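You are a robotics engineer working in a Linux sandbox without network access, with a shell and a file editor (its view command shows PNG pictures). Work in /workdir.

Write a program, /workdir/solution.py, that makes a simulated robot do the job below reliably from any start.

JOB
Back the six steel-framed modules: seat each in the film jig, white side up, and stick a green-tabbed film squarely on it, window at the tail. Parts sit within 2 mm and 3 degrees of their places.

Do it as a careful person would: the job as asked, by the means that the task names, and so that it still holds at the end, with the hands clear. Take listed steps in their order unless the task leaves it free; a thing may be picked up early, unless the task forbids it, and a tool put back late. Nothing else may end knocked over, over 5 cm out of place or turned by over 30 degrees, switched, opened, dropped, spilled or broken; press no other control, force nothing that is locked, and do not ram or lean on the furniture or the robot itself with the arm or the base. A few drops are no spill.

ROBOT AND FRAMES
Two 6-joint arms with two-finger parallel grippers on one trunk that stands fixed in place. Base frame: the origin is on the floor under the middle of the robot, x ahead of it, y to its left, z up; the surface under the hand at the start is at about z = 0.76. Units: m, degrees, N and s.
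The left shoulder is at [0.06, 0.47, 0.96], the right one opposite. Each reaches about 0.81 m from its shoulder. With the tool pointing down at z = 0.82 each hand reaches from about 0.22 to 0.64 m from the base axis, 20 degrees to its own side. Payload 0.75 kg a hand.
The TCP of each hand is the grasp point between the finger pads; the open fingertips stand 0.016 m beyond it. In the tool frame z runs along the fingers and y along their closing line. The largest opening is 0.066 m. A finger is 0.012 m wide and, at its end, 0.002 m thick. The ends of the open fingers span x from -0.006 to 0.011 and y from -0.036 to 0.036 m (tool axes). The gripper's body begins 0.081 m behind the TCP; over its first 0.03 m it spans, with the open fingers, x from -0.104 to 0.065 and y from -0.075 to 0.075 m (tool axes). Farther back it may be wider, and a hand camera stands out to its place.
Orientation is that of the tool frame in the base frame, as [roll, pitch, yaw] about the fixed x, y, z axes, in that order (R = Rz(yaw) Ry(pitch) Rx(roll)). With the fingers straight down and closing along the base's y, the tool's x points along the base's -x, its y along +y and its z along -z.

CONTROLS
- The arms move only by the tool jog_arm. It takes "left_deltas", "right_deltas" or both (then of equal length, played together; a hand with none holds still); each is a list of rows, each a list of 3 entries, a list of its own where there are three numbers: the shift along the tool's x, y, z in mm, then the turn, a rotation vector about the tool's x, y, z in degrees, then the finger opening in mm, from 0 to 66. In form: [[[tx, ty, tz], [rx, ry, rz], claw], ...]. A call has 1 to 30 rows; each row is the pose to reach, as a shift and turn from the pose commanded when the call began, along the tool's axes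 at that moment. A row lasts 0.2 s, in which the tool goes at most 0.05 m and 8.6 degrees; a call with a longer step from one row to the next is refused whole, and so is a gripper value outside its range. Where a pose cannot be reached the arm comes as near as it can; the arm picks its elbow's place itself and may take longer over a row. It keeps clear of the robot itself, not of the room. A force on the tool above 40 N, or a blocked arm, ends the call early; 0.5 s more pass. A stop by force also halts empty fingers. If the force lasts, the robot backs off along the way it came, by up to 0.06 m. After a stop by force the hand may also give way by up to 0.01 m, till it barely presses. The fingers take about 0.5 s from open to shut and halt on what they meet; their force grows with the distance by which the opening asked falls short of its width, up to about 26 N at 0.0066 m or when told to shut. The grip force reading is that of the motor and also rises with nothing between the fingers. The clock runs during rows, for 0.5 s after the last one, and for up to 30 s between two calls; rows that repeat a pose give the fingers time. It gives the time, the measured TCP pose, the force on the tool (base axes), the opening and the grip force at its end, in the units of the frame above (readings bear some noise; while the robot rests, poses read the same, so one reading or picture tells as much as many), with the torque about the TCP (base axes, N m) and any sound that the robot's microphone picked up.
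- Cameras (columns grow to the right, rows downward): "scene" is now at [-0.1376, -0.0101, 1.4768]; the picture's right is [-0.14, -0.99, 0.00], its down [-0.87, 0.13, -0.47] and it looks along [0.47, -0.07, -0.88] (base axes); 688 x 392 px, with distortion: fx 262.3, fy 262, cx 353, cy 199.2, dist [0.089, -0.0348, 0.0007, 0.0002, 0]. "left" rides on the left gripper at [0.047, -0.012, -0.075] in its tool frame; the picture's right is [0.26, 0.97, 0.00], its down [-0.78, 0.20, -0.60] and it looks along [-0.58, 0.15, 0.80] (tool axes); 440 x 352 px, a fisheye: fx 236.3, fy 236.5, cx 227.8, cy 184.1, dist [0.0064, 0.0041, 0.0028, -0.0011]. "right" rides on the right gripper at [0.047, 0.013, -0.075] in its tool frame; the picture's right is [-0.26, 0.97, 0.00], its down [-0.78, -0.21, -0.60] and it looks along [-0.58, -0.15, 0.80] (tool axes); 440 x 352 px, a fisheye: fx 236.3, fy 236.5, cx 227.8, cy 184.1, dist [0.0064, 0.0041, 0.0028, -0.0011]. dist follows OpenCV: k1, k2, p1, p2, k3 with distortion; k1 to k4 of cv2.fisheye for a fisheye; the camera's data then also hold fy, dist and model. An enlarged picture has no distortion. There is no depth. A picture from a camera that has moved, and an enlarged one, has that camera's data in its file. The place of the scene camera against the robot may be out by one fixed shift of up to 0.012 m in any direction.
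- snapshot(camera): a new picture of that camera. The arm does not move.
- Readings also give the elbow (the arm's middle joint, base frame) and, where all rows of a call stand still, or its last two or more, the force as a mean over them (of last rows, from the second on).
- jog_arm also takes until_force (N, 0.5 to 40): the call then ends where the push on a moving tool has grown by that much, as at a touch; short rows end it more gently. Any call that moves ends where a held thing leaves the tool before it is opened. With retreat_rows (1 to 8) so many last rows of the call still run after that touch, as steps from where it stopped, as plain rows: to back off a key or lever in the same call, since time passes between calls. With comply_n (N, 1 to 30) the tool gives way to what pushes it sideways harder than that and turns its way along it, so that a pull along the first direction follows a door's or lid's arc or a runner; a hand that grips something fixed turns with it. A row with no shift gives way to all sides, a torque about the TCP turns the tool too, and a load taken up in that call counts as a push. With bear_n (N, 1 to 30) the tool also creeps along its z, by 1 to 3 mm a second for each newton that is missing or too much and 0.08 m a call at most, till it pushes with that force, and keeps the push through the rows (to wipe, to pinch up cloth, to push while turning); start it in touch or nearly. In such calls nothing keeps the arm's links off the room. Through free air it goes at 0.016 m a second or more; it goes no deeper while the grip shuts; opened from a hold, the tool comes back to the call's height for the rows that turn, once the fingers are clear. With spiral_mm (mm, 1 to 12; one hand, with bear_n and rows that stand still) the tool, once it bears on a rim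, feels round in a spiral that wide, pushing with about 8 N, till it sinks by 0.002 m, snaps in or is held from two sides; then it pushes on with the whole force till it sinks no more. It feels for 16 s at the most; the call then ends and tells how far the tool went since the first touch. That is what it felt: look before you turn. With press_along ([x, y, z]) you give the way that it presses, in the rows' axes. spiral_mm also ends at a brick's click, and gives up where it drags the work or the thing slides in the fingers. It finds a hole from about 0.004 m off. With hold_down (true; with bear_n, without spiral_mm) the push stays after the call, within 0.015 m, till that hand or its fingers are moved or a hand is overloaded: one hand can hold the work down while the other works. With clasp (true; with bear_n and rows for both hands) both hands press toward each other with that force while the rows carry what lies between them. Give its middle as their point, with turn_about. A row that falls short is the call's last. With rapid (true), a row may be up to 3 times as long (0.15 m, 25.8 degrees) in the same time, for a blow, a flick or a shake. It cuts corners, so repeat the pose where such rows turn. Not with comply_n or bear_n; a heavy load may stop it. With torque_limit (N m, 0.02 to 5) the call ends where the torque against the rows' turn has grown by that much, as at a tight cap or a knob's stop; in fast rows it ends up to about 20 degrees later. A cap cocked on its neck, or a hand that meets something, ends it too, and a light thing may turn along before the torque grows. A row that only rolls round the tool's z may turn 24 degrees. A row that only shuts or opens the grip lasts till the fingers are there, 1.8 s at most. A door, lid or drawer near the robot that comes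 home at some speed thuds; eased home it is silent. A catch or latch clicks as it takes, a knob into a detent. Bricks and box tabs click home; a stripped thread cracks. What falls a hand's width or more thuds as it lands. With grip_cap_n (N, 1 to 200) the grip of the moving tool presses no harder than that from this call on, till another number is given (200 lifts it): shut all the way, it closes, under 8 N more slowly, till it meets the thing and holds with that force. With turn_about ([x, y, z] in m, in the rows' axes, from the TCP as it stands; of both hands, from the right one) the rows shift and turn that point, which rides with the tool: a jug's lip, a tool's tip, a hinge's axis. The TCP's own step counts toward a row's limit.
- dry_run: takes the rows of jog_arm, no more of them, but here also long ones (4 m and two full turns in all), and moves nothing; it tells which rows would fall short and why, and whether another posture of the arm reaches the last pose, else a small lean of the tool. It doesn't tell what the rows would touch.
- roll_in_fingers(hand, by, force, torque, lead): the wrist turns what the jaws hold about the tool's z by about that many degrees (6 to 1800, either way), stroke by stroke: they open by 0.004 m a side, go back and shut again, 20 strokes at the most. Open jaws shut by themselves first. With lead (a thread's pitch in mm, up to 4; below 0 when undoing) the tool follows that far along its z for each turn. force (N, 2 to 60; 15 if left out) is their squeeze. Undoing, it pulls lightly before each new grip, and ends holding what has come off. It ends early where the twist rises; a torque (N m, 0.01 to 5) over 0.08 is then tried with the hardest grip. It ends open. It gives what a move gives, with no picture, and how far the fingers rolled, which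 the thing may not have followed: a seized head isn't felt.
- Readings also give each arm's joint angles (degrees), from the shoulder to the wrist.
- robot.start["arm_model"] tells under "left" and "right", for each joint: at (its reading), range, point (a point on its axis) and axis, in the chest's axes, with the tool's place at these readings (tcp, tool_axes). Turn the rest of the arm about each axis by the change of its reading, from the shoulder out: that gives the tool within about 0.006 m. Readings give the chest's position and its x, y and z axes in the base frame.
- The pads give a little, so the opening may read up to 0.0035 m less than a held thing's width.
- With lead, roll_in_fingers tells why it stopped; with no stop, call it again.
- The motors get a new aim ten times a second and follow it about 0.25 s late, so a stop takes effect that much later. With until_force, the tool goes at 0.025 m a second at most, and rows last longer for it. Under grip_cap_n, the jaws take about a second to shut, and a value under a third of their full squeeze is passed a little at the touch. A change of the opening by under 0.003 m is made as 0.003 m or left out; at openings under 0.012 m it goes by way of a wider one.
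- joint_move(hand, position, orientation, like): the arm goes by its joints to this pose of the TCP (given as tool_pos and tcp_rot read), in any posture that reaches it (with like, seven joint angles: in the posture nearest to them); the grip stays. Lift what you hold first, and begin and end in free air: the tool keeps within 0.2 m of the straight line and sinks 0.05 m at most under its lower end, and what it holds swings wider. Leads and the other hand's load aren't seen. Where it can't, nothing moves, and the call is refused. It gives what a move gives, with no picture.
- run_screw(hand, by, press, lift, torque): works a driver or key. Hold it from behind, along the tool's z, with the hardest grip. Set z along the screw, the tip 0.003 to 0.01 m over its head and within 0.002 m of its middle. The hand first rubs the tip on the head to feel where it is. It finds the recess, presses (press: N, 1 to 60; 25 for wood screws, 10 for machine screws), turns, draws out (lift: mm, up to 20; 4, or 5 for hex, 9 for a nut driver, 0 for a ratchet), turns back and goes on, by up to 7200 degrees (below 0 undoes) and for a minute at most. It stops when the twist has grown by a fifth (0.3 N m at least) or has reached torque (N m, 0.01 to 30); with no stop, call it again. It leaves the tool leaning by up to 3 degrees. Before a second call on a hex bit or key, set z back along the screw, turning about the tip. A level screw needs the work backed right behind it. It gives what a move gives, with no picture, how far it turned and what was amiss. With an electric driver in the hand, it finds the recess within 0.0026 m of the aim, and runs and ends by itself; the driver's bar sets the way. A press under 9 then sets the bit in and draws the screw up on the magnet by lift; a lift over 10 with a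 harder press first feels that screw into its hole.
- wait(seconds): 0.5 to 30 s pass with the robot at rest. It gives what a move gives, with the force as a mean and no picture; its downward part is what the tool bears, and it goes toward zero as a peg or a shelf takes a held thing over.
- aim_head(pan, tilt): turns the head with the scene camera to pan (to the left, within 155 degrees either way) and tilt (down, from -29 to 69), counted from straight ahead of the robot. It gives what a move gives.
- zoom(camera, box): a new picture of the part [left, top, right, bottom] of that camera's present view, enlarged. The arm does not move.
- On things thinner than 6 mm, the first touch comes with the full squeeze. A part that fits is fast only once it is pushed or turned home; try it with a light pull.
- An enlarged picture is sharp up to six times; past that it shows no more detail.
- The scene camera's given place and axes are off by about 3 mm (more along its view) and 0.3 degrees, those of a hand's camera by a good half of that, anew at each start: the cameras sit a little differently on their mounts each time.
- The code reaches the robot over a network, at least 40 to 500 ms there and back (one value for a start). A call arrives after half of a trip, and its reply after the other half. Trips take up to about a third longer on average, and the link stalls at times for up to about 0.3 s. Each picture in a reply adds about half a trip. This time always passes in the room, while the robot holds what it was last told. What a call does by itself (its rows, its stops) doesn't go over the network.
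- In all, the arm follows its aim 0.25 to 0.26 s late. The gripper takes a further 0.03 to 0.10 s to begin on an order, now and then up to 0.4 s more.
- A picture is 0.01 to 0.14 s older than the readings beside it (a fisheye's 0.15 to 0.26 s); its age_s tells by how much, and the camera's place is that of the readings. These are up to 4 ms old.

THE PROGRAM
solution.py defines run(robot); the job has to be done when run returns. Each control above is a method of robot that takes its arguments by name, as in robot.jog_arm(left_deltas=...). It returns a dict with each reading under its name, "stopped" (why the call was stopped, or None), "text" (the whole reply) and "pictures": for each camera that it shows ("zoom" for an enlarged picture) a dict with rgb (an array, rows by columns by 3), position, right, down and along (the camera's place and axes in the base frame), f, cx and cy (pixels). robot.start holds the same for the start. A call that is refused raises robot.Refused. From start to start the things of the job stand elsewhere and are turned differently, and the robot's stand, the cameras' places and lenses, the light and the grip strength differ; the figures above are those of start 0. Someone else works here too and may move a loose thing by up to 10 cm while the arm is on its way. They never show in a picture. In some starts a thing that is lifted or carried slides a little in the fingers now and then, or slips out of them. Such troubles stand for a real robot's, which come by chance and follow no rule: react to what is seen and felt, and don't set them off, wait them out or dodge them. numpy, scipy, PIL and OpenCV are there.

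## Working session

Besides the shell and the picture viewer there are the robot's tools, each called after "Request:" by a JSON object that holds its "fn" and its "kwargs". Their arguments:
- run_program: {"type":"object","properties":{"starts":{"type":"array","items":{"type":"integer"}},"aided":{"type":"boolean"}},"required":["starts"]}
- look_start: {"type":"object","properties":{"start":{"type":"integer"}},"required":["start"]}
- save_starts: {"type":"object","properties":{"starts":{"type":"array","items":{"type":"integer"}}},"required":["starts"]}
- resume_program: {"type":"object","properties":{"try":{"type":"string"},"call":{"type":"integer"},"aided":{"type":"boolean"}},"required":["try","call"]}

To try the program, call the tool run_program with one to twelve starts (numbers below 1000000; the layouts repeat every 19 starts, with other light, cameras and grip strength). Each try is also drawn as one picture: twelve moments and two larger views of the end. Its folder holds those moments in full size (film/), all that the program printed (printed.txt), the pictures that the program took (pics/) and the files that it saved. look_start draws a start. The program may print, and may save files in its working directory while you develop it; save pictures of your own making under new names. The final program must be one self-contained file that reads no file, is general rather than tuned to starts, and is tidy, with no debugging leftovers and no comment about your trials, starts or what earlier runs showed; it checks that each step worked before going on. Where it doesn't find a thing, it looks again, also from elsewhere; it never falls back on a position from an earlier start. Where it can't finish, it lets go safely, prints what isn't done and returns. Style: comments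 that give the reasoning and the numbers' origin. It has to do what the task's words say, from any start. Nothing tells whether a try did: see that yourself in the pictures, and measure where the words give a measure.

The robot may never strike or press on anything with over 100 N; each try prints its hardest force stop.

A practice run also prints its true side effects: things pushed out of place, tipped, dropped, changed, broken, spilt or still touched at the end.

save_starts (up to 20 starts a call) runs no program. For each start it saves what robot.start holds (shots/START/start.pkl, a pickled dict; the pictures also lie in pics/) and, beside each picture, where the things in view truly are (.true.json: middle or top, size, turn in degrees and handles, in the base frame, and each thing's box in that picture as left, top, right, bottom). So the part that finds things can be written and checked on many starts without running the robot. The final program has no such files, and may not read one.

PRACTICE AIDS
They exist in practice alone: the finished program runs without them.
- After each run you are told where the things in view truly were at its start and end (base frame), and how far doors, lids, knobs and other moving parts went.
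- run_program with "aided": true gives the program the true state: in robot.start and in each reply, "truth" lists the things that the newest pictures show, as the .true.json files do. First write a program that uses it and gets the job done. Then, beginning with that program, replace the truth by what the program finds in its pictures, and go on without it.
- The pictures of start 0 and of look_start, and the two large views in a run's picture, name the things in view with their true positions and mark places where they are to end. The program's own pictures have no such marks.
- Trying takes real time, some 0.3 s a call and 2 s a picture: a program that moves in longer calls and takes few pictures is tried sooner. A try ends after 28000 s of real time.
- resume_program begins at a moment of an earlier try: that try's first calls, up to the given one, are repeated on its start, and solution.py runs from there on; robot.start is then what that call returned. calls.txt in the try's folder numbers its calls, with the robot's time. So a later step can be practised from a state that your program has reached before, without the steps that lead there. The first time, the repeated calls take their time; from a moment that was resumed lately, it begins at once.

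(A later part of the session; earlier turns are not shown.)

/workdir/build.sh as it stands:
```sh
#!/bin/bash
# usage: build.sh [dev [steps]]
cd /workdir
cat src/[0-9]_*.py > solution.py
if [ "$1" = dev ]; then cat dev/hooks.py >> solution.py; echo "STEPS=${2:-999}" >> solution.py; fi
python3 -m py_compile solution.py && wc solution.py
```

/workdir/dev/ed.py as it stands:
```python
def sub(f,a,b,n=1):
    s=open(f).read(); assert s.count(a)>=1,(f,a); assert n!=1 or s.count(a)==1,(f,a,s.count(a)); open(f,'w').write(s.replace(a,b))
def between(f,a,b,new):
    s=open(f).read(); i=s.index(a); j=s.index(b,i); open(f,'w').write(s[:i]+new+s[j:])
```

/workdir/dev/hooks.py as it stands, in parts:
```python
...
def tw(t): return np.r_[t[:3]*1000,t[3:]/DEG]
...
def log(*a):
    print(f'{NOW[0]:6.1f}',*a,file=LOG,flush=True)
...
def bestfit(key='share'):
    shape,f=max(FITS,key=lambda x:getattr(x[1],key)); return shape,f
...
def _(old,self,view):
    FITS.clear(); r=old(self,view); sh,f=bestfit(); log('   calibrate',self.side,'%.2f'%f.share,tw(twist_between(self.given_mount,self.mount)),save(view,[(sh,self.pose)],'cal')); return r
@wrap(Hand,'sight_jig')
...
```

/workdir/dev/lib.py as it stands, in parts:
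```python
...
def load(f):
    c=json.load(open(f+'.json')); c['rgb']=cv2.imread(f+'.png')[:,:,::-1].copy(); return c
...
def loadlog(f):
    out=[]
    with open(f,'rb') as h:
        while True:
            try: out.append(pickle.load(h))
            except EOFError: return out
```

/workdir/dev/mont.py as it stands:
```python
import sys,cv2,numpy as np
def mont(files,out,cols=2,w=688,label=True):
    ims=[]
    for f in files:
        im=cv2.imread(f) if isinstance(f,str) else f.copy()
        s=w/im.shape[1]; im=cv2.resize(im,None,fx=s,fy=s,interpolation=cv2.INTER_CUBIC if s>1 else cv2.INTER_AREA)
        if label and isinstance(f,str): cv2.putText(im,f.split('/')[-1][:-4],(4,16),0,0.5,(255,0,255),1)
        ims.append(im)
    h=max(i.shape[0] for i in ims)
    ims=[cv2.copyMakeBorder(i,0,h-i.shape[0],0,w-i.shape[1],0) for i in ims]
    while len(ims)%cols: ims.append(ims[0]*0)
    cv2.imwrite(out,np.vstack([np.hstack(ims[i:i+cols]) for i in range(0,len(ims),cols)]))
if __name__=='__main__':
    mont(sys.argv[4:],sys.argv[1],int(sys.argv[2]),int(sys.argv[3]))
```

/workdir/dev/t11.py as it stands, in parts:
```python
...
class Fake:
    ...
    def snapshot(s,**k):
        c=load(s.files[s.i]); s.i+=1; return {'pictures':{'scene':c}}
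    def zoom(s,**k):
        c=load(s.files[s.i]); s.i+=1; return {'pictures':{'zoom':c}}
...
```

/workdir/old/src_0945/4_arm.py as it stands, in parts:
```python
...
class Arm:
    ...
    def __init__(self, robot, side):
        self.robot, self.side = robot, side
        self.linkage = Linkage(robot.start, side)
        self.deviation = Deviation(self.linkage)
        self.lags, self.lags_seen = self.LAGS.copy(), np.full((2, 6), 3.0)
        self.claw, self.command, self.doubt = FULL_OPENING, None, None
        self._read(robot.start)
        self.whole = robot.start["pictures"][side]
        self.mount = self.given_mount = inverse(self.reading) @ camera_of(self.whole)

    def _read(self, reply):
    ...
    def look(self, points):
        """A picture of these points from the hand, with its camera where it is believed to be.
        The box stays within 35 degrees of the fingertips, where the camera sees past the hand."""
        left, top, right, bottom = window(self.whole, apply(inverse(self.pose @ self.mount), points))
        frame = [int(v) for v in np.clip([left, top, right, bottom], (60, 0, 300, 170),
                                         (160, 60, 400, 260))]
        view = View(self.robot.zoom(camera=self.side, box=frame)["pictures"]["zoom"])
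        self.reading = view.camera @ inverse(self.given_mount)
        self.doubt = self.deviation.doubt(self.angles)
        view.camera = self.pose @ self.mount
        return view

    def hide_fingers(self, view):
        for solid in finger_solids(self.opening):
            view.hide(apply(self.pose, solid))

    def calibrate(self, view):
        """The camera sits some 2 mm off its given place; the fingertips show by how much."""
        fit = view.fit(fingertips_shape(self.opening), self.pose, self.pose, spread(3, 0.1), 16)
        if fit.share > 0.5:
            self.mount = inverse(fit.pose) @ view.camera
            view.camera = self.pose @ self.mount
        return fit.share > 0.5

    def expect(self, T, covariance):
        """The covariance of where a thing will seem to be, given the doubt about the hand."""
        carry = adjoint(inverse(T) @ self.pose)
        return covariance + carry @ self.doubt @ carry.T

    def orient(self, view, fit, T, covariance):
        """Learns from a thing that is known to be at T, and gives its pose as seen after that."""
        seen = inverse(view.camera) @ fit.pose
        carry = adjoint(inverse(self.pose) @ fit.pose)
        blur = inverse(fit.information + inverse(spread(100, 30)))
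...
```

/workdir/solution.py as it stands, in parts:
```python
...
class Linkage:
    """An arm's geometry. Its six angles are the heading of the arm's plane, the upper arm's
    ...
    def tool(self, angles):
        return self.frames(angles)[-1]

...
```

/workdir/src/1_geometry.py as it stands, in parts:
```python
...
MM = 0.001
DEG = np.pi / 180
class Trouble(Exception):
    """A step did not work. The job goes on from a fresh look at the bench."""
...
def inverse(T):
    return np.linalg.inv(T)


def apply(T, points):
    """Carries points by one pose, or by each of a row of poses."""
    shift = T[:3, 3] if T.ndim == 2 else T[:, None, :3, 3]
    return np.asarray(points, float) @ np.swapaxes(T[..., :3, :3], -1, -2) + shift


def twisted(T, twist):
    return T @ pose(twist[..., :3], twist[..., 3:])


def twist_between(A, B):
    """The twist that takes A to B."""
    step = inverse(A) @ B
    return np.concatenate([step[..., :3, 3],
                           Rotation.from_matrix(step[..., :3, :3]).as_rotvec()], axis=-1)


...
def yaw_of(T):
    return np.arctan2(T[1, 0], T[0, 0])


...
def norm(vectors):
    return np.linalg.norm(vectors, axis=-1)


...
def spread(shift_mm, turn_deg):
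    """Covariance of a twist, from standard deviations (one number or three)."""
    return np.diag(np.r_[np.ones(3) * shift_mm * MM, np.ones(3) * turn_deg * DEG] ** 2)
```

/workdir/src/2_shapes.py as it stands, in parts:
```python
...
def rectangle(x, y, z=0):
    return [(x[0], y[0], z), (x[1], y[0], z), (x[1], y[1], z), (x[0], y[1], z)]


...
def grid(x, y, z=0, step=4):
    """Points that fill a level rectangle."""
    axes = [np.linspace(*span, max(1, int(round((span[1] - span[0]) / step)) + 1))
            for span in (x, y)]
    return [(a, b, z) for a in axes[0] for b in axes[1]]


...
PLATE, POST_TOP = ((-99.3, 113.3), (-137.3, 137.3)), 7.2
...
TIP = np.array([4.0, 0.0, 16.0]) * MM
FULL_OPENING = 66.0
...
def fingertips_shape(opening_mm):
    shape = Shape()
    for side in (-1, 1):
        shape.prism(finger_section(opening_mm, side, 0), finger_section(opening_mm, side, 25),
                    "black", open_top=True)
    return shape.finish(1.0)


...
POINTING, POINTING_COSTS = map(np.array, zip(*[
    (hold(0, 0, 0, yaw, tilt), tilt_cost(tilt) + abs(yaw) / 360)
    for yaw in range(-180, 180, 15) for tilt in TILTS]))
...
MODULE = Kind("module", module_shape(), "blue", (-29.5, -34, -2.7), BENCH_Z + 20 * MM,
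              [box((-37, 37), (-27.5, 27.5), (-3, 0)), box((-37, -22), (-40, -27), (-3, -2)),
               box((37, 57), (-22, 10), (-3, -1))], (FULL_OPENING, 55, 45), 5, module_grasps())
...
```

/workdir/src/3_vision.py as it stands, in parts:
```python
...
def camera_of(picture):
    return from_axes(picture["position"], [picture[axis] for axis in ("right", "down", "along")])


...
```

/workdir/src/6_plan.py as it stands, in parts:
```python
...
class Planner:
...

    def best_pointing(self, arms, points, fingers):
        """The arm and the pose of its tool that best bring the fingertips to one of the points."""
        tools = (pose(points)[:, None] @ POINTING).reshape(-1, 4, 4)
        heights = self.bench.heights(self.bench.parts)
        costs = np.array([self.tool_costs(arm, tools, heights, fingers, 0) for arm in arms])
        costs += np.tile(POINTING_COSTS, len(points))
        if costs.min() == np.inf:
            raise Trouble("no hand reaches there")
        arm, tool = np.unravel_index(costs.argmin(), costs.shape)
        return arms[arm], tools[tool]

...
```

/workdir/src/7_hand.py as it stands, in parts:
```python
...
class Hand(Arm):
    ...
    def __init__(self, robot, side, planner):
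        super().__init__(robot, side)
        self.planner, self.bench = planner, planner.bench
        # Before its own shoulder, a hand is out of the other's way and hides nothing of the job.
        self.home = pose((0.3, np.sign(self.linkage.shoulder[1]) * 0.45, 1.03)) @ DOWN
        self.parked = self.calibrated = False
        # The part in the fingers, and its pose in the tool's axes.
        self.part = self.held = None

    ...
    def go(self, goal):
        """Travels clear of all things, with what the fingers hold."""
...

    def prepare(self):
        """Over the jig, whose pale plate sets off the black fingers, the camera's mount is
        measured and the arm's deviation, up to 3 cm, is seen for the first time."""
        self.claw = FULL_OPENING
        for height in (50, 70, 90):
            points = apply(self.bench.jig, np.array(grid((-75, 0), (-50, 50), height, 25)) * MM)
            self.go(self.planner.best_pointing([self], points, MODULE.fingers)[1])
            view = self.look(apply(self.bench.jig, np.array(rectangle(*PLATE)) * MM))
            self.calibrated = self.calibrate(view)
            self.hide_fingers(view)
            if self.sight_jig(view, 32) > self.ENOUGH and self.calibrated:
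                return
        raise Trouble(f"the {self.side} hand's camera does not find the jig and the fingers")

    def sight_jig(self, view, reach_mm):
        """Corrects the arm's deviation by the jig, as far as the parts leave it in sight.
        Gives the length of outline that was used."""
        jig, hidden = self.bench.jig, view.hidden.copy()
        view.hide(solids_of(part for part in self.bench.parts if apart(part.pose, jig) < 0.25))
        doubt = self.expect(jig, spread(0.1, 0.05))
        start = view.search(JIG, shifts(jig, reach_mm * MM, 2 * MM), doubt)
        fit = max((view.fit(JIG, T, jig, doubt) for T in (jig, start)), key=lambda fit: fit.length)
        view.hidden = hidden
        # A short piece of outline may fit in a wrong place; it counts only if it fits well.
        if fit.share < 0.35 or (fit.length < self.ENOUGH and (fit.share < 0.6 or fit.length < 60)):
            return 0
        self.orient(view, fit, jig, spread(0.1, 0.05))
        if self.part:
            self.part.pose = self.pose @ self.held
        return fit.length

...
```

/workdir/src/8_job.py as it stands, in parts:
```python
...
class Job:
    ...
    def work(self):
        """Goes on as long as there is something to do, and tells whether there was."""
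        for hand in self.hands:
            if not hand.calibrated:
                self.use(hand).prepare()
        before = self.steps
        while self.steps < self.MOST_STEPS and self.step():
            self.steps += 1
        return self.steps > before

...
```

```bash
cd /workdir && cat > dev/t17.py <<'P'
import sys; sys.path.insert(0,'/workdir/dev')
from lib import *
st=pickle.load(open('/workdir/shots/59/start.pkl','rb'))
LK={s:Linkage(st,s) for s in ('left','right')}
for run in sys.argv[1:]:
    J=loadlog(f'/workdir/runs/{run}/jogs.pkl'); prev={}; D={'left':[],'right':[]}
    for side,q0,c0,cmds,q1,part,lags,touch,F,t in J:
        if side in prev and 1e-6<np.abs(q0-prev[side]).max()<1*DEG:
            a,b=LK[side].tool(prev[side]),LK[side].tool(q0)
            D[side].append((a,b,t))
        prev[side]=q1
    for s in D:
        if len(D[s])<20: continue
        A=np.vstack([np.c_[a[:3,:3],np.eye(3)] for a,b,t in D[s]]); y=np.concatenate([(b[:3,3]-a[:3,3])*1000 for a,b,t in D[s]])
        x=np.linalg.solve(A.T@A+.1*np.eye(6),A.T@y); r=(y-A@x).reshape(-1,3)
        print(run,s,len(r),'tool',x[:3],'base',x[3:],'mad',1.48*np.median(np.abs(r),0))
if len(sys.argv)==2:
    for a,b,t in D['right'][::2]: print('%.0f'%t,a[:3,3]*1000,'yaw %.0f'%(yaw_of(a)/DEG),(b[:3,3]-a[:3,3])*1000,Rotation.from_matrix(b[:3,:3]@a[:3,:3].T).as_rotvec()/DEG)
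P
python3 dev/t17.py $(cd runs; ls -d 034*); python3 dev/t17.py 034_start58; tail -5 runs/034_start58/calls.txt
```

```text
034_start48 left 57 tool [-0.29 -0.06 -0.52] base [-0.43  0.35 -0.67] mad [0.14 0.25 0.35]
034_start48 right 79 tool [-0.24  0.69 -0.11] base [-0.49 -0.53 -0.49] mad [0.16 0.15 0.29]
034_start57 left 53 tool [-0.41 -0.68 -0.73] base [-0.51  0.59 -0.89] mad [0.17 0.15 0.22]
034_start57 right 138 tool [-0.7   0.65  0.  ] base [-0.94 -0.81 -0.04] mad [0.15 0.18 0.22]
034_start58 left 50 tool [-0.34  0.02 -0.46] base [-0.33  0.31 -0.65] mad [0.15 0.19 0.3 ]
034_start58 right 131 tool [-0.29  0.72  0.22] base [-0.56 -0.88 -0.02] mad [0.17 0.14 0.17]
034_start59 left 57 tool [0.36 0.09 0.43] base [-0.1  -0.26 -0.14] mad [0.23 0.22 0.44]
034_start60 left 64 tool [ 0.1   0.68 -1.05] base [ 0.06 -0.6  -1.04] mad [0.19 0.16 0.24]
034_start60 right 53 tool [ 1.   -0.01  0.04] base [ 0.84  0.12 -0.19] mad [0.21 0.15 0.27]
034_start61 left 60 tool [ 0.56  0.12 -0.86] base [ 0.44 -0.04 -0.96] mad [0.2  0.16 0.46]
034_start61 right 80 tool [-0.11 -0.72 -0.  ] base [-0.29  0.73 -0.18] mad [0.13 0.16 0.24]
034_start58 left 50 tool [-0.34  0.02 -0.46] base [-0.33  0.31 -0.65] mad [0.15 0.19 0.3 ]
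034_start58 right 131 tool [-0.29  0.72  0.22] base [-0.56 -0.88 -0.02] mad [0.17 0.14 0.17]
49 [ 345.91 -148.35  848.81] yaw -180 [-0.48 -0.29 -0.24] [-0.02  0.01 -0.02]
121 [350.1  -12.24 840.51] yaw -3 [-0.73 -1.45 -0.56] [-0.22 -0.08 -0.13]
135 [355.41 -13.64 813.11] yaw -3 [-0.86 -1.78  0.02] [-0.16 -0.09 -0.09]
141 [ 462.11 -102.65  806.21] yaw -3 [-0.89 -1.63 -0.15] [-0.18 -0.05 -0.05]
147 [ 462.41 -101.95  806.31] yaw -3 [-0.92 -1.44 -0.43] [-0.21 -0.02 -0.06]
167 [ 459.91 -102.45  826.61] yaw -3 [-1.07 -1.55 -0.29] [-0.16 -0.05 -0.08]
236 [353.01 -12.34 841.41] yaw -3 [-1.09 -1.67 -0.28] [-0.18 -0.03 -0.09]
248 [357.41 -14.54 813.81] yaw -3 [-1.03 -1.73 -0.13] [-0.17 -0.03 -0.04]
255 [ 357.01 -103.05  808.21] yaw -3 [-0.93 -1.6  -0.13] [-0.17 -0.03 -0.04]
263 [ 357.31 -102.85  808.71] yaw -3 [-0.38 -1.53 -0.21] [-0.23 -0.03 -0.08]
285 [ 358.41 -101.75  828.71] yaw -4 [-0.96 -1.74 -0.38] [-0.16  0.01 -0.08]
369 [353.11 -13.04 841.01] yaw -4 [-0.94 -1.5  -0.03] [-0.16 -0.09 -0.02]
382 [357.71 -12.14 814.31] yaw -3 [-0.87 -1.76 -0.13] [-0.22 -0.01 -0.08]
388 [ 356.91 -191.06  808.21] yaw -3 [-0.89 -1.46 -0.26] [-0.24 -0.01 -0.06]
415 [ 356.11 -190.86  829.62] yaw -3 [-0.77 -1.6  -0.32] [-0.25 -0.04 -0.09]
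495 [353.91 -12.34 840.61] yaw -4 [-0.71 -1.31 -0.35] [-0.18 -0.05 -0.01]
508 [357.11 -14.54 814.11] yaw -4 [-1.18 -1.53 -0.36] [-0.2   0.   -0.09]
515 [ 463.31 -190.86  809.81] yaw -4 [-1.05 -1.52 -0.3 ] [-0.18  0.   -0.07]
523 [ 462.91 -190.86  810.01] yaw -4 [-0.92 -1.82 -0.37] [-0.19 -0.05  0.01]
532 [ 462.91 -190.96  806.61] yaw -4 [-1.03 -1.15 -0.37] [-0.18 -0.06 -0.05]
540 [ 464.01 -190.66  807.41] yaw -4 [-1.09 -1.59 -0.08] [-0.14 -0.08  0.01]
687 [ 300.19 -448.98 1031.23] yaw -180 [-1.3 -0.7 -1.5] [-0.1  0.3 -0.2]
692 [ 426.91 -305.16  817.81] yaw -94 [-1.31 -0.69 -0.39] [-0.14  0.04 -0.1 ]
702 [ 429.41 -184.76  841.91] yaw -94 [-1.39 -0.64 -0.09] [-0.12  0.02 -0.02]
716 [ 429.01 -184.15  816.71] yaw -94 [-1.25 -0.66 -0.28] [-0.08  0.02 -0.07]
721 [ 429.01 -184.55  816.91] yaw -94 [-1.19 -0.57 -0.23] [-0.09  0.09 -0.09]
753 [ 299.79 -449.58 1031.23] yaw -180 [ 0.2 -0.2 -1.7] [-0.   0.5 -0.3]
757 [ 426.01 -316.77  816.01] yaw 86 [-0.04 -1.16 -0.01] [-0.05 -0.12 -0.08]
771 [ 429.71 -109.45  839.71] yaw 86 [ 0.25 -1.23 -0.09] [-0.11 -0.14 -0.05]
782 [ 429.81 -107.75  816.41] yaw 86 [ 0.25 -1.6  -0.14] [-0.12 -0.06 -0.01]
786 [ 429.91 -107.65  816.41] yaw 86 [ 0.28 -1.52 -0.19] [-0.06 -0.16 -0.01]
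798 [ 466.42 -102.65  834.41] yaw 176 [-0.25 -0.09 -0.11] [-0.04 -0.03 -0.05]
814 [ 428.31 -382.27  845.62] yaw 86 [ 0.05 -1.19 -0.19] [-0.04 -0.09 -0.02]
826 [ 425.81 -378.37  822.92] yaw 87 [ 0.26 -0.95 -0.29] [-0.08 -0.16 -0.07]
838 [ 429.11 -196.66  816.31] yaw 86 [ 0.44 -1.2  -0.03] [-0.09 -0.12 -0.  ]
848 [ 430.01 -196.46  817.31] yaw 87 [ 0.17 -1.11 -0.21] [-0.13 -0.07 -0.06]
852 [ 429.91 -196.36  817.41] yaw 87 [ 0.16 -1.09 -0.21] [-0.12 -0.07 -0.07]
883 [ 428.11 -298.66  842.11] yaw -95 [-1.27 -0.55 -0.51] [-0.12  0.01 -0.11]
894 [ 426.01 -306.56  820.91] yaw -94 [-1.16 -0.66 -0.52] [-0.1   0.02 -0.04]
900 [ 428.91 -179.55  815.11] yaw -94 [-1.25 -0.65 -0.49] [-0.09  0.   -0.06]
912 [ 429.21 -179.85  814.41] yaw -95 [-1.34 -0.76 -0.38] [-0.09  0.08 -0.1 ]
921 [ 429.11 -179.35  816.01] yaw -95 [-1.37 -0.8  -0.35] [-0.13  0.07 -0.12]
933 [ 469.32 -189.16  835.81] yaw 176 [-0.28 -0.06 -0.29] [-0.02 -0.01 -0.03]
950 [ 338.6  -357.47  845.42] yaw -94 [-1.31 -0.8  -0.33] [-0.16  0.03 -0.02]
964 [ 339.31 -365.77  824.92] yaw -94 [-1.19 -0.61 -0.48] [-0.13  0.05 -0.1 ]
971 [323.71 -94.45 815.71] yaw -94 [-1.18 -0.72 -0.39] [-0.14  0.08 -0.1 ]
980 [323.71 -94.75 815.71] yaw -95 [-0.96 -0.57 -0.06] [-0.08  0.03 -0.06]
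985 [324.01 -94.65 815.81] yaw -94 [-1.35 -0.83 -0.18] [-0.16  0.07 -0.04]
997 [ 363.61 -101.65  833.91] yaw 176 [-0.3  -0.07 -0.1 ] [-0.01 -0.01 -0.07]
1014 [ 425.11 -450.08  843.92] yaw 86 [-0.01 -1.16 -0.19] [-0.1  -0.07 -0.02]
1031 [ 425.01 -443.88  821.71] yaw 86 [ 0.43 -1.09 -0.24] [-0.06 -0.08 -0.02]
1037 [429.61 -21.65 814.81] yaw 86 [ 0.16 -1.13 -0.04] [-0.05 -0.09 -0.06]
1042 [430.11 -21.95 816.31] yaw 86 [-0.08 -0.83 -0.3 ] [-0.07 -0.06 -0.05]
1051 [428.71 -22.25 847.01] yaw 86 [ 0.2  -1.49  0.01] [-0.05 -0.09 -0.06]
1067 [464.22 -21.35 834.01] yaw 86 [-0.04 -1.1  -0.07] [-0.1  -0.13 -0.1 ]
1072 [ 380.41 -257.76  815.31] yaw 160 [-0.49  0.01 -0.63] [-0.03  0.01 -0.08]
1090 [ 324.11 -179.95  839.41] yaw -95 [-1.32 -0.74 -0.47] [-0.14  0.05 -0.1 ]
1100 [ 323.71 -179.95  815.11] yaw -94 [-0.88 -0.46 -0.3 ] [-0.1   0.05 -0.08]
1108 [ 323.71 -179.85  814.61] yaw -94 [-1.15 -0.61 -0.37] [-0.16  0.08 -0.11]
1120 [ 324.01 -179.65  849.01] yaw -95 [-1.23 -0.59 -0.23] [-0.1   0.05 -0.09]
1137 [ 364.81 -188.06  835.81] yaw 176 [-0.41 -0.13 -0.31] [-0.03 -0.03 -0.01]
1142 [ 281.4  -501.08  814.82] yaw 96 [ 0.09 -0.8  -0.12] [-0.08 -0.12 -0.08]
1164 [323.71 -23.35 840.41] yaw 86 [ 0.   -1.29 -0.1 ] [-0.11 -0.09 -0.11]
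1177 [322.41 -23.35 814.11] yaw 86 [ 0.3  -1.11 -0.16] [-0.11 -0.08 -0.06]
1188 [324.01 -20.65 853.91] yaw 87 [ 0.07 -1.2  -0.22] [-0.06 -0.12 -0.04]
1208 [362.31 -17.25 832.31] yaw 161 [ 0.03 -0.49  0.09] [-0.06 -0.04 -0.03]
1191 1204.3 s dry_run
1192 1208.5 s jog_arm
1193 1209.3 s joint_move
1194 1209.4 s zoom
1195 1209.8 s zoom
```

```bash
cd /workdir && cat > solution.py <<'P'
def run(robot):
    r=robot.zoom(camera='left',box=[100,10,340,250]); print(list(r.keys())); print(r['text'])
    r=robot.snapshot(camera='left'); print(list(r.keys())); print(r['text'])
    r=robot.wait(seconds=0.5); print(list(r.keys())); print(r['text'])
P
cat >> dev/t17.py <<'P'
P
python3 - <<'P'
import sys; sys.path.insert(0,'/workdir/dev')
from lib import *
import glob
st=pickle.load(open('/workdir/shots/59/start.pkl','rb'))
LK={s:Linkage(st,s) for s in ('left','right')}
R=[]
for run in glob.glob('/workdir/runs/03[04]*'):
    J=loadlog(f'{run}/jogs.pkl'); prev={}; D={'left':[],'right':[]}
    for side,q0,c0,cmds,q1,part,lags,touch,F,t in J:
        if side in prev and 1e-6<np.abs(q0-prev[side]).max()<2*DEG:
            a,b=LK[side].tool(prev[side]),LK[side].tool(q0)
            if a[2,3]<.9: D[side].append((a,b,t))
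        prev[side]=q1
    for s in D:
        if len(D[s])<20: continue
        A=np.vstack([np.c_[a[:3,:3],np.eye(3)] for a,b,t in D[s]]); y=np.concatenate([(b[:3,3]-a[:3,3])*1000 for a,b,t in D[s]])
        x=np.linalg.solve(A.T@A+.1*np.eye(6),A.T@y); r=(y-A@x).reshape(-1,3); R.append(r)
R=np.vstack(R); print(len(R))
for p in (50,90,97,99,99.7,100): print(p,np.percentile(norm(R[:,:2]),p).round(2),np.percentile(np.abs(R[:,2]),p).round(2))
P
```

```text
1889
50 0.18 0.11
90 0.33 0.28
97 0.41 0.36
99 0.5 0.47
99.7 0.55 0.63
100 0.77 1.06
```

Request:
{"fn": "resume_program", "kwargs": {"try": "034_start59", "call": 3}}

```text
start 59: the program ran to its end; ended at 6 s after 3 calls; force stops 0; side effects: none; picture: runs/036_start59/film.png
truly, at the start (base frame, m): steel-framed module middle [0.512, 0.331, 0.779], turned -5.0 degrees; green-tabbed film middle [0.524, -0.259, 0.784], turned 0.0 degrees; steel-framed module middle [0.51, 0.247, 0.779], turned -4.0 degrees; green-tabbed film middle [0.524, -0.322, 0.784], turned 0.0 degrees; steel-framed module middle [0.508, 0.164, 0.779], turned 1.0 degrees; green-tabbed film middle [0.509, -0.47, 0.769], turned -46.0 degrees; steel-framed module middle [0.619, 0.341, 0.779], turned 179.0 degrees; green-tabbed film middle [0.612, -0.259, 0.784], turned 0.0 degrees; steel-framed module middle [0.617, 0.257, 0.779], turned 175.0 degrees; green-tabbed film middle [0.612, -0.322, 0.784], turned 0.0 degrees; steel-framed module middle [0.615, 0.173, 0.779], turned 178.0 degrees; green-tabbed film middle [0.611, -0.44, 0.779], turned -91.0 degrees; module holder middle [0.564, 0.252, 0.768], turned -92.0 degrees
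truly, at the end (base frame, m): steel-framed module middle [0.512, 0.331, 0.779], turned -5.0 degrees; green-tabbed film middle [0.524, -0.259, 0.784], turned 0.0 degrees; steel-framed module middle [0.51, 0.247, 0.779], turned -4.0 degrees; green-tabbed film middle [0.524, -0.322, 0.784], turned 0.0 degrees; steel-framed module middle [0.508, 0.164, 0.779], turned 1.0 degrees; green-tabbed film middle [0.509, -0.47, 0.769], turned -46.0 degrees; steel-framed module middle [0.619, 0.341, 0.779], turned 179.0 degrees; green-tabbed film middle [0.612, -0.259, 0.784], turned 0.0 degrees; steel-framed module middle [0.617, 0.257, 0.779], turned 175.0 degrees; green-tabbed film middle [0.612, -0.322, 0.784], turned 0.0 degrees; steel-framed module middle [0.615, 0.173, 0.779], turned 178.0 degrees; green-tabbed film middle [0.611, -0.44, 0.779], turned -91.0 degrees; spent liner middle [0.6, 0.541, 0.761], its own corners [[0.676, 0.424, 0.762], [0.692, 0.646, 0.763], [0.524, 0.658, 0.76], [0.508, 0.436, 0.765]], 100% lying open; spent liner middle [0.609, 0.529, 0.761], its own corners [[0.608, 0.39, 0.763], [0.744, 0.565, 0.762], [0.61, 0.667, 0.77], [0.475, 0.492, 0.76]], 100% lying open; module holder middle [0.564, 0.252, 0.768], turned -92.0 degrees; spent liner middle [0.625, 0.515, 0.76], its own corners [[0.663, 0.382, 0.76], [0.743, 0.589, 0.761], [0.586, 0.649, 0.761], [0.507, 0.442, 0.76]], 100% lying open
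['stopped', 'text', '1.33 times; it has an f, cx and cy of its own', 'pictures']
1.33 times; it has an f, cx and cy of its own
['stopped', 'text', 'taken', 'pictures']
taken
['stopped', 'text', 'time_s', 'left_tool_pos', 'left_tcp_rot', 'left_force', 'left_mean force', 'left_wrist_torque', 'left_gripper_width', 'left_grip_force', 'left_joint angles', 'left_elbow', 'right_tool_pos', 'right_tcp_rot', 'right_force', 'right_mean force', 'right_wrist_torque', 'right_gripper_width', 'right_grip_force', 'right_joint angles', 'right_elbow', 'chest position', 'chest axes', 'head pan, tilt', 'pictures']
time_s: 5.9
left_tool_pos: [0.2995, 0.4495, 1.0259]
left_tcp_rot: [179.9, -1.3, -180.0]
left_force: [5.1, -1.4, 2.4]
left_mean force: [5.9, -0.92, 2.08]
left_wrist_torque: [0.01, 0.22, 0.02]
left_gripper_width: 0.066
left_grip_force: 0.0
left_joint angles: [4.9, -21.2, 0.0, 118.0, 0.0, 84.5, 4.9]
left_elbow: [0.0069, 0.475, 1.261]
right_tool_pos: [0.2999, -0.449, 1.0255]
right_tcp_rot: [-179.8, -1.1, -180.0]
right_force: [6.7, 0.9, 2.5]
right_mean force: [6.21, 1.16, 2.73]
right_wrist_torque: [0.01, 0.24, 0.0]
right_gripper_width: 0.066
right_grip_force: 0.2
right_joint angles: [5.0, -21.2, 0.0, 118.1, -0.1, 84.3, 5.0]
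right_elbow: [0.007, -0.4749, 1.261]
chest position: [-0.0001, 0.0, 0.9602]
chest axes: [[1.0, 0.0, 0.0], [0.0, 1.0, 0.0], [0.0, 0.0, 1.0]]
head pan, tilt: [0.1, 50.1]
```

```bash
cd /workdir && cat dev/ed.py && cat src/1_geometry.py src/5_survey.py
```

```text
def sub(f,a,b,n=1):
    s=open(f).read(); assert s.count(a)>=1,(f,a); assert n!=1 or s.count(a)==1,(f,a,s.count(a)); open(f,'w').write(s.replace(a,b))
def between(f,a,b,new):
    s=open(f).read(); i=s.index(a); j=s.index(b,i); open(f,'w').write(s[:i]+new+s[j:])
import heapq
import itertools

import cv2
import numpy as np
from scipy.spatial.transform import Rotation

MM = 0.001
DEG = np.pi / 180


class Trouble(Exception):
    """A step did not work. The job goes on from a fresh look at the bench."""


# ---------------------------------------------------------------- poses
# A pose is a 4 x 4 matrix; a twist is a small shift and turn in a pose's own axes.

def pose(position=(0, 0, 0), turn=(0, 0, 0)):
    """One pose, or one for each row of positions or rotation vectors."""
    position, turn = np.array(position, float), np.array(turn, float)
    result = np.zeros(np.broadcast(position, turn).shape[:-1] + (4, 4))
    result[..., :3, :3] = Rotation.from_rotvec(turn).as_matrix()
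    result[..., :3, 3], result[..., 3, 3] = position, 1
    return result


def level(position, yaw):
    return pose(position, (0, 0, yaw))


def from_axes(position, axes):
    """The pose with these (rounded) x, y and z axes."""
    u, _, v = np.linalg.svd(np.array(axes, float).T)
    result = pose(position)
    result[:3, :3] = u @ v
    return result


def inverse(T):
    return np.linalg.inv(T)


def apply(T, points):
    """Carries points by one pose, or by each of a row of poses."""
    shift = T[:3, 3] if T.ndim == 2 else T[:, None, :3, 3]
    return np.asarray(points, float) @ np.swapaxes(T[..., :3, :3], -1, -2) + shift


def twisted(T, twist):
    return T @ pose(twist[..., :3], twist[..., 3:])


def twist_between(A, B):
    """The twist that takes A to B."""
    step = inverse(A) @ B
    return np.concatenate([step[..., :3, 3],
                           Rotation.from_matrix(step[..., :3, :3]).as_rotvec()], axis=-1)


def turned_about(point_mm, turn):
    return pose(np.array(point_mm) * MM, turn) @ pose(-np.array(point_mm) * MM)


def adjoint(T):
    """Carries a twist from T's own axes to those that T is given in."""
    R, p = T[:3, :3], T[:3, 3]
    return np.block([[R, np.cross(p, R.T).T], [np.zeros((3, 3)), R]])


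def raised(T, height):
    return pose(np.multiply.outer(height, (0, 0, 1))) @ T


def yaw_of(T):
    return np.arctan2(T[1, 0], T[0, 0])


def tilt_of(T):
    return np.arccos(np.clip(T[2, 2], -1, 1))


def norm(vectors):
    return np.linalg.norm(vectors, axis=-1)


def apart(A, B):
    """The distance between two poses, seen from above."""
    return norm(A[..., :2, 3] - B[..., :2, 3])


def spread(shift_mm, turn_deg):
    """Covariance of a twist, from standard deviations (one number or three)."""
    return np.diag(np.r_[np.ones(3) * shift_mm * MM, np.ones(3) * turn_deg * DEG] ** 2)


# ---------------------------------------------------------------- the bench from above

# Stacks of trays with other work begin this far behind the jig's middle.
TRAYS = 0.22


class Part:
    """A module or a film. Its nest is set only once a camera has seen it seated there."""

    def __init__(self, kind, T, nest=None):
        self.kind, self.pose, self.nest, self.pressed = kind, T, nest, False

    @property
    def tab(self):
        return apply(self.pose, self.kind.tab)[:2]


def solids_of(parts):
    return [apply(part.pose, solid) for part in parts for solid in part.kind.solids]


def identify(view, kind, tab):
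    """The pose of the part whose coloured tab shows at this point, or None.
    The tab fixes where it lies; every turn is tried, level and tipped by 18 degrees."""
    tips = [(0, 0, 0)] + [(18 * DEG * np.cos(a), 18 * DEG * np.sin(a), 0)
                          for a in np.arange(0, 360, 60) * DEG]
    guesses = np.array([shifts(pose(tab, (0, 0, yaw)), 4 * MM, 4 * MM) @ pose(turn=tip)
                        @ pose(-kind.tab) for yaw in np.arange(0, 360, 10) * DEG for tip in tips])
    scores = np.array([view.match(kind.shape, group).max() for group in guesses])
    found = []
    for group in guesses[np.argsort(-scores)[:6]]:
        start = view.search(kind.shape, group, spread((1.5, 1.5, 1), (3, 3, 3)))
        expected = level((*start[:2, 3], kind.usual_z), yaw_of(start))
        fit = view.fit(kind.shape, start, expected, spread((10, 10, 8), 15))
        found.append((fit.share + view.match(kind.shape, fit.pose[None])[0], fit.pose))
    merit, T = max(found, key=lambda item: item[0])
    # The finished sample lies on a yellow card and is not part of the job.
    on_card = view.share("yellow", apply(T, np.array(grid((-50, 60), (-45, 45))) * MM)) > 0.24
    return T if merit > 0.85 and not on_card else None


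def parts_in(view, wanted, known):
    """The parts, beside the known ones, whose tabs show at points that wanted(point) accepts."""
    parts = []

    def fresh(kind, tab):
        return all(norm(part.tab - tab[:2]) > 18 * MM
                   for part in known + parts if part.kind is kind)

    for kind in KINDS:
        for tab in view.blobs(kind.colour, kind.usual_z + kind.tab[2]):
            T = identify(view, kind, tab) if fresh(kind, tab) and wanted(tab) else None
            if T is not None and fresh(kind, apply(T, kind.tab)):
                parts.append(Part(kind, T))
    return parts


def lies_at(view, kind, T):
    """Whether the head's camera sees such a part within 2.2 mm and 2 degrees of T.
    One that hangs on a post is tipped by 3 degrees or more."""
    play = spread((3, 3, 0.3), 3)
    fit = max((view.fit(kind.shape, start, T, play, 7)
               for start in (T, view.search(kind.shape, T[None], spread(2, 3)))),
              key=lambda fit: fit.share)
    return (fit.share > 0.5 and view.match(kind.shape, fit.pose[None])[0] > 0.4
            and apart(fit.pose, T) < 2.2 * MM and norm(twist_between(T, fit.pose)[3:]) < 2 * DEG)


class Overview:
    """The head's camera. It is set right on the jig, which is level and of known height;
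    the shift that remains is the same for all things, and the arms learn it."""

    # Middles of the close views, from the jig: first the row it stands in, then round about.
    TILE = np.array([0.26, 0.30])
    TILES = [(0, 0), (0, 1), (0, -1), (0, 2), (0, -2), (1, 0), (1, 1), (1, -1),
             (-1, 0), (-1, 1), (-1, -1)]

    def __init__(self, robot):
        self.robot, self.correction = robot, np.eye(4)
        self.whole = self.jig = None
        self.tall = []

    def look(self, middle, half):
        corners = np.array(rectangle(*np.transpose([middle - half, middle + half]), JIG_Z))
        frame = window(self.whole, apply(inverse(camera_of(self.whole)), corners))
        view = View(self.robot.zoom(camera="scene", box=frame)["pictures"]["zoom"])
        view.camera = self.correction @ view.camera
        return view

    def look_at_jig(self, jig):
        return self.look(jig[:2, 3], np.array([0.14, 0.17]))

    def find_jig(self):
        """Looks ahead, then to either side; 50 degrees down meets the bench at arm's length."""
        for pan in (0, 30, -30):
            self.robot.aim_head(pan=pan, tilt=50)
            self.whole = self.robot.snapshot(camera="scene")["pictures"]["scene"]
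            middle = 0.5 * np.array([np.cos(pan * DEG), np.sin(pan * DEG)])
            wide = self.look(middle, np.array([0.3, 0.5]))
            # Any orange point may be the middle of the first pedestal, at any turn of the jig.
            points = np.array(grid((-300, 300), (-500, 500), JIG_Z / MM, 8)) * MM + (*middle, 0)
            points = points[wide.share("orange", points[:, None]) > 0.9]
            if not len(points):
                continue
            guesses = np.concatenate([level(points, yaw * DEG) for yaw in range(0, 360, 10)])
            rough = wide.search(JIG, guesses @ inverse(pose((*NESTS[0], 0))),
                                spread((3, 3, 0), (0, 0, 2)))
            view = self.look_at_jig(rough)
            rough = view.search(JIG, shifts(rough, 8 * MM, 2 * MM, (0, 180)),
                                spread((1, 1, 0), (0, 0, 1)))
            fit = view.fit(JIG, rough, rough, spread(15, (0.3, 0.3, 3)))
            if fit.share > 0.5:
                self.jig = level((*fit.pose[:2, 3], JIG_Z), yaw_of(fit.pose))
                self.correction = self.jig @ inverse(fit.pose)
                # The gel stick stands upright behind the row, its blue band 85 mm over the bench.
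                self.tall = [point for point in wide.blobs("blue", BENCH_Z + 85 * MM)
                             if point[0] > self.jig[0, 3] + 0.1]
                return True
        return False

    def find_liner(self, films):
        """The pose of the film plate, or None. It stands under the films, square to the jig."""
        middle = np.median([film.pose[:2, 3] for film in films], axis=0)
        rough = level((*middle, LINER_Z), yaw_of(self.jig))
        for reach, step in ((0.13, 5 * MM), (10 * MM, 2 * MM)):
            view = self.look(rough[:2, 3], LINER_HALF * MM + reach + 30 * MM)
            view.hide(solids_of(films))
            rough = view.search(LINER, shifts(rough, reach, step), spread((2, 2, 0), (0, 0, 1)))
        fit = max((view.fit(LINER, T, rough, spread((10, 10, 0.3), (0.1, 0.1, 3)), 7)
                   for T in shifts(rough, 4 * MM, 4 * MM)), key=lambda fit: fit.share)
        return fit.pose if fit.share > 0.5 else None

    def find_parts(self, known, enough, bars):
        """Searches tile by tile for more parts till enough(parts) holds; gives the views too."""
        parts, views = list(known), []
        for tile in self.TILES:
            middle = self.jig[:2, 3] + tile * self.TILE

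            def wanted(tab):
                return ((np.abs(tab[:2] - middle) <= self.TILE / 2 + 5 * MM).all()
                        and tab[0] < self.jig[0, 3] + TRAYS)

            # A part reaches 80 mm from its tab.
            views.append(self.look(middle, self.TILE / 2 + 80 * MM))
            views[-1].hide(bars)
            parts += parts_in(views[-1], wanted, parts)
            if enough(parts):
                break
        return parts, views
```

```bash
cd /workdir && cp -r src old/src_1140 && python3 - <<'P'
import sys; sys.path.insert(0,'dev')
from ed import *
sub('src/4_arm.py','''        self.mount = self.given_mount = inverse(self.reading) @ camera_of(self.whole)
''','''        self.mount, self.mounts_seen = inverse(self.reading) @ camera_of(self.whole), []
''')
sub('src/4_arm.py','''        self.reading = view.camera @ inverse(self.given_mount)
''','')
between('src/4_arm.py','    def calibrate(self, view):','    def expect(self','''    def calibrate(self, view):
        """The camera sits some 2 mm off its given place; the fingertips show by how much. A dark
        ground behind one can mislead the fit, so this tells whether two pictures agree."""
        fit = view.fit(fingertips_shape(self.opening), self.pose, self.pose, spread(3, 0.1), 16)
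        if fit.share < 0.5:
            return False
        mount = inverse(fit.pose) @ view.camera
        for earlier in self.mounts_seen:
            step = twist_between(mount, earlier)
            if norm(step[:3]) < 1.2 * MM:
                self.mount = twisted(mount, step / 2)
                view.camera = self.pose @ self.mount
                return True
        self.mounts_seen.append(mount)
        return False

''')
sub('src/6_plan.py','''    def best_pointing(self, arms, points, fingers):
        """The arm and the pose of its tool that best bring the fingertips to one of the points."""
''','''    def best_pointing(self, arms, points, fingers, more_costs=lambda tools: 0):
        """The arm and the pose of its tool that best bring the fingertips to one of the points."""
''')
sub('src/6_plan.py','''np.tile(POINTING_COSTS, len(points))
''','''np.tile(POINTING_COSTS, len(points)) + more_costs(tools)
''')
between('src/7_hand.py','    def prepare(self):','    def sight_jig(self','''    def prepare(self):
        """Over the jig, whose pale plate sets off the black fingers, the camera's mount is
        measured and the arm's deviation, up to 3 cm, is seen for the first time."""
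        jig, self.claw = self.bench.jig, FULL_OPENING

        def beside_plate(tools):
            """A cost for each fingertip that the camera would not see against the plate."""
            eye, tips = np.split(apply(inverse(jig) @ tools, [
                self.mount[:3, 3], TIP + (0, 40 * MM, 0), TIP - (0, 40 * MM, 0)]), [1], axis=1)
            behind = eye + (tips - eye) * eye[..., 2:] / (eye - tips)[..., 2:]
            return 5 * (np.abs(behind[..., :2]) > (85 * MM, 120 * MM)).any(axis=2).sum(axis=1)

        for height in (50, 70, 60, 80, 90):
            points = apply(jig, np.array(grid((-75, 25), (-50, 50), height, 25)) * MM)
            self.go(self.planner.best_pointing([self], points, MODULE.fingers, beside_plate)[1])
            view = self.look(apply(jig, np.array(rectangle(*PLATE)) * MM))
            if self.calibrate(view):
                self.hide_fingers(view)
                if self.sight_jig(view, 32) > self.ENOUGH:
                    self.prepared = True
                    return
        raise Trouble(f"the {self.side} hand's camera does not find the jig and the fingers")

''')
sub('src/7_hand.py','self.parked = self.calibrated = False','self.parked = self.prepared = False')
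sub('src/8_job.py','if not hand.calibrated:','if not hand.prepared:')
sub('dev/hooks.py',"tw(twist_between(self.given_mount,self.mount))","r,tw(twist_between(self.__dict__.setdefault('m0',M),inverse(f.pose)@C))")
sub('dev/hooks.py',"FITS.clear(); r=old(self,view); sh,f=bestfit(); log('   calibrate'","FITS.clear(); M=self.mount; C=view.camera; r=old(self,view); sh,f=bestfit(); log('   calibrate'")
P
./build.sh dev
```

```text
  2065  12397 103134 solution.py
```

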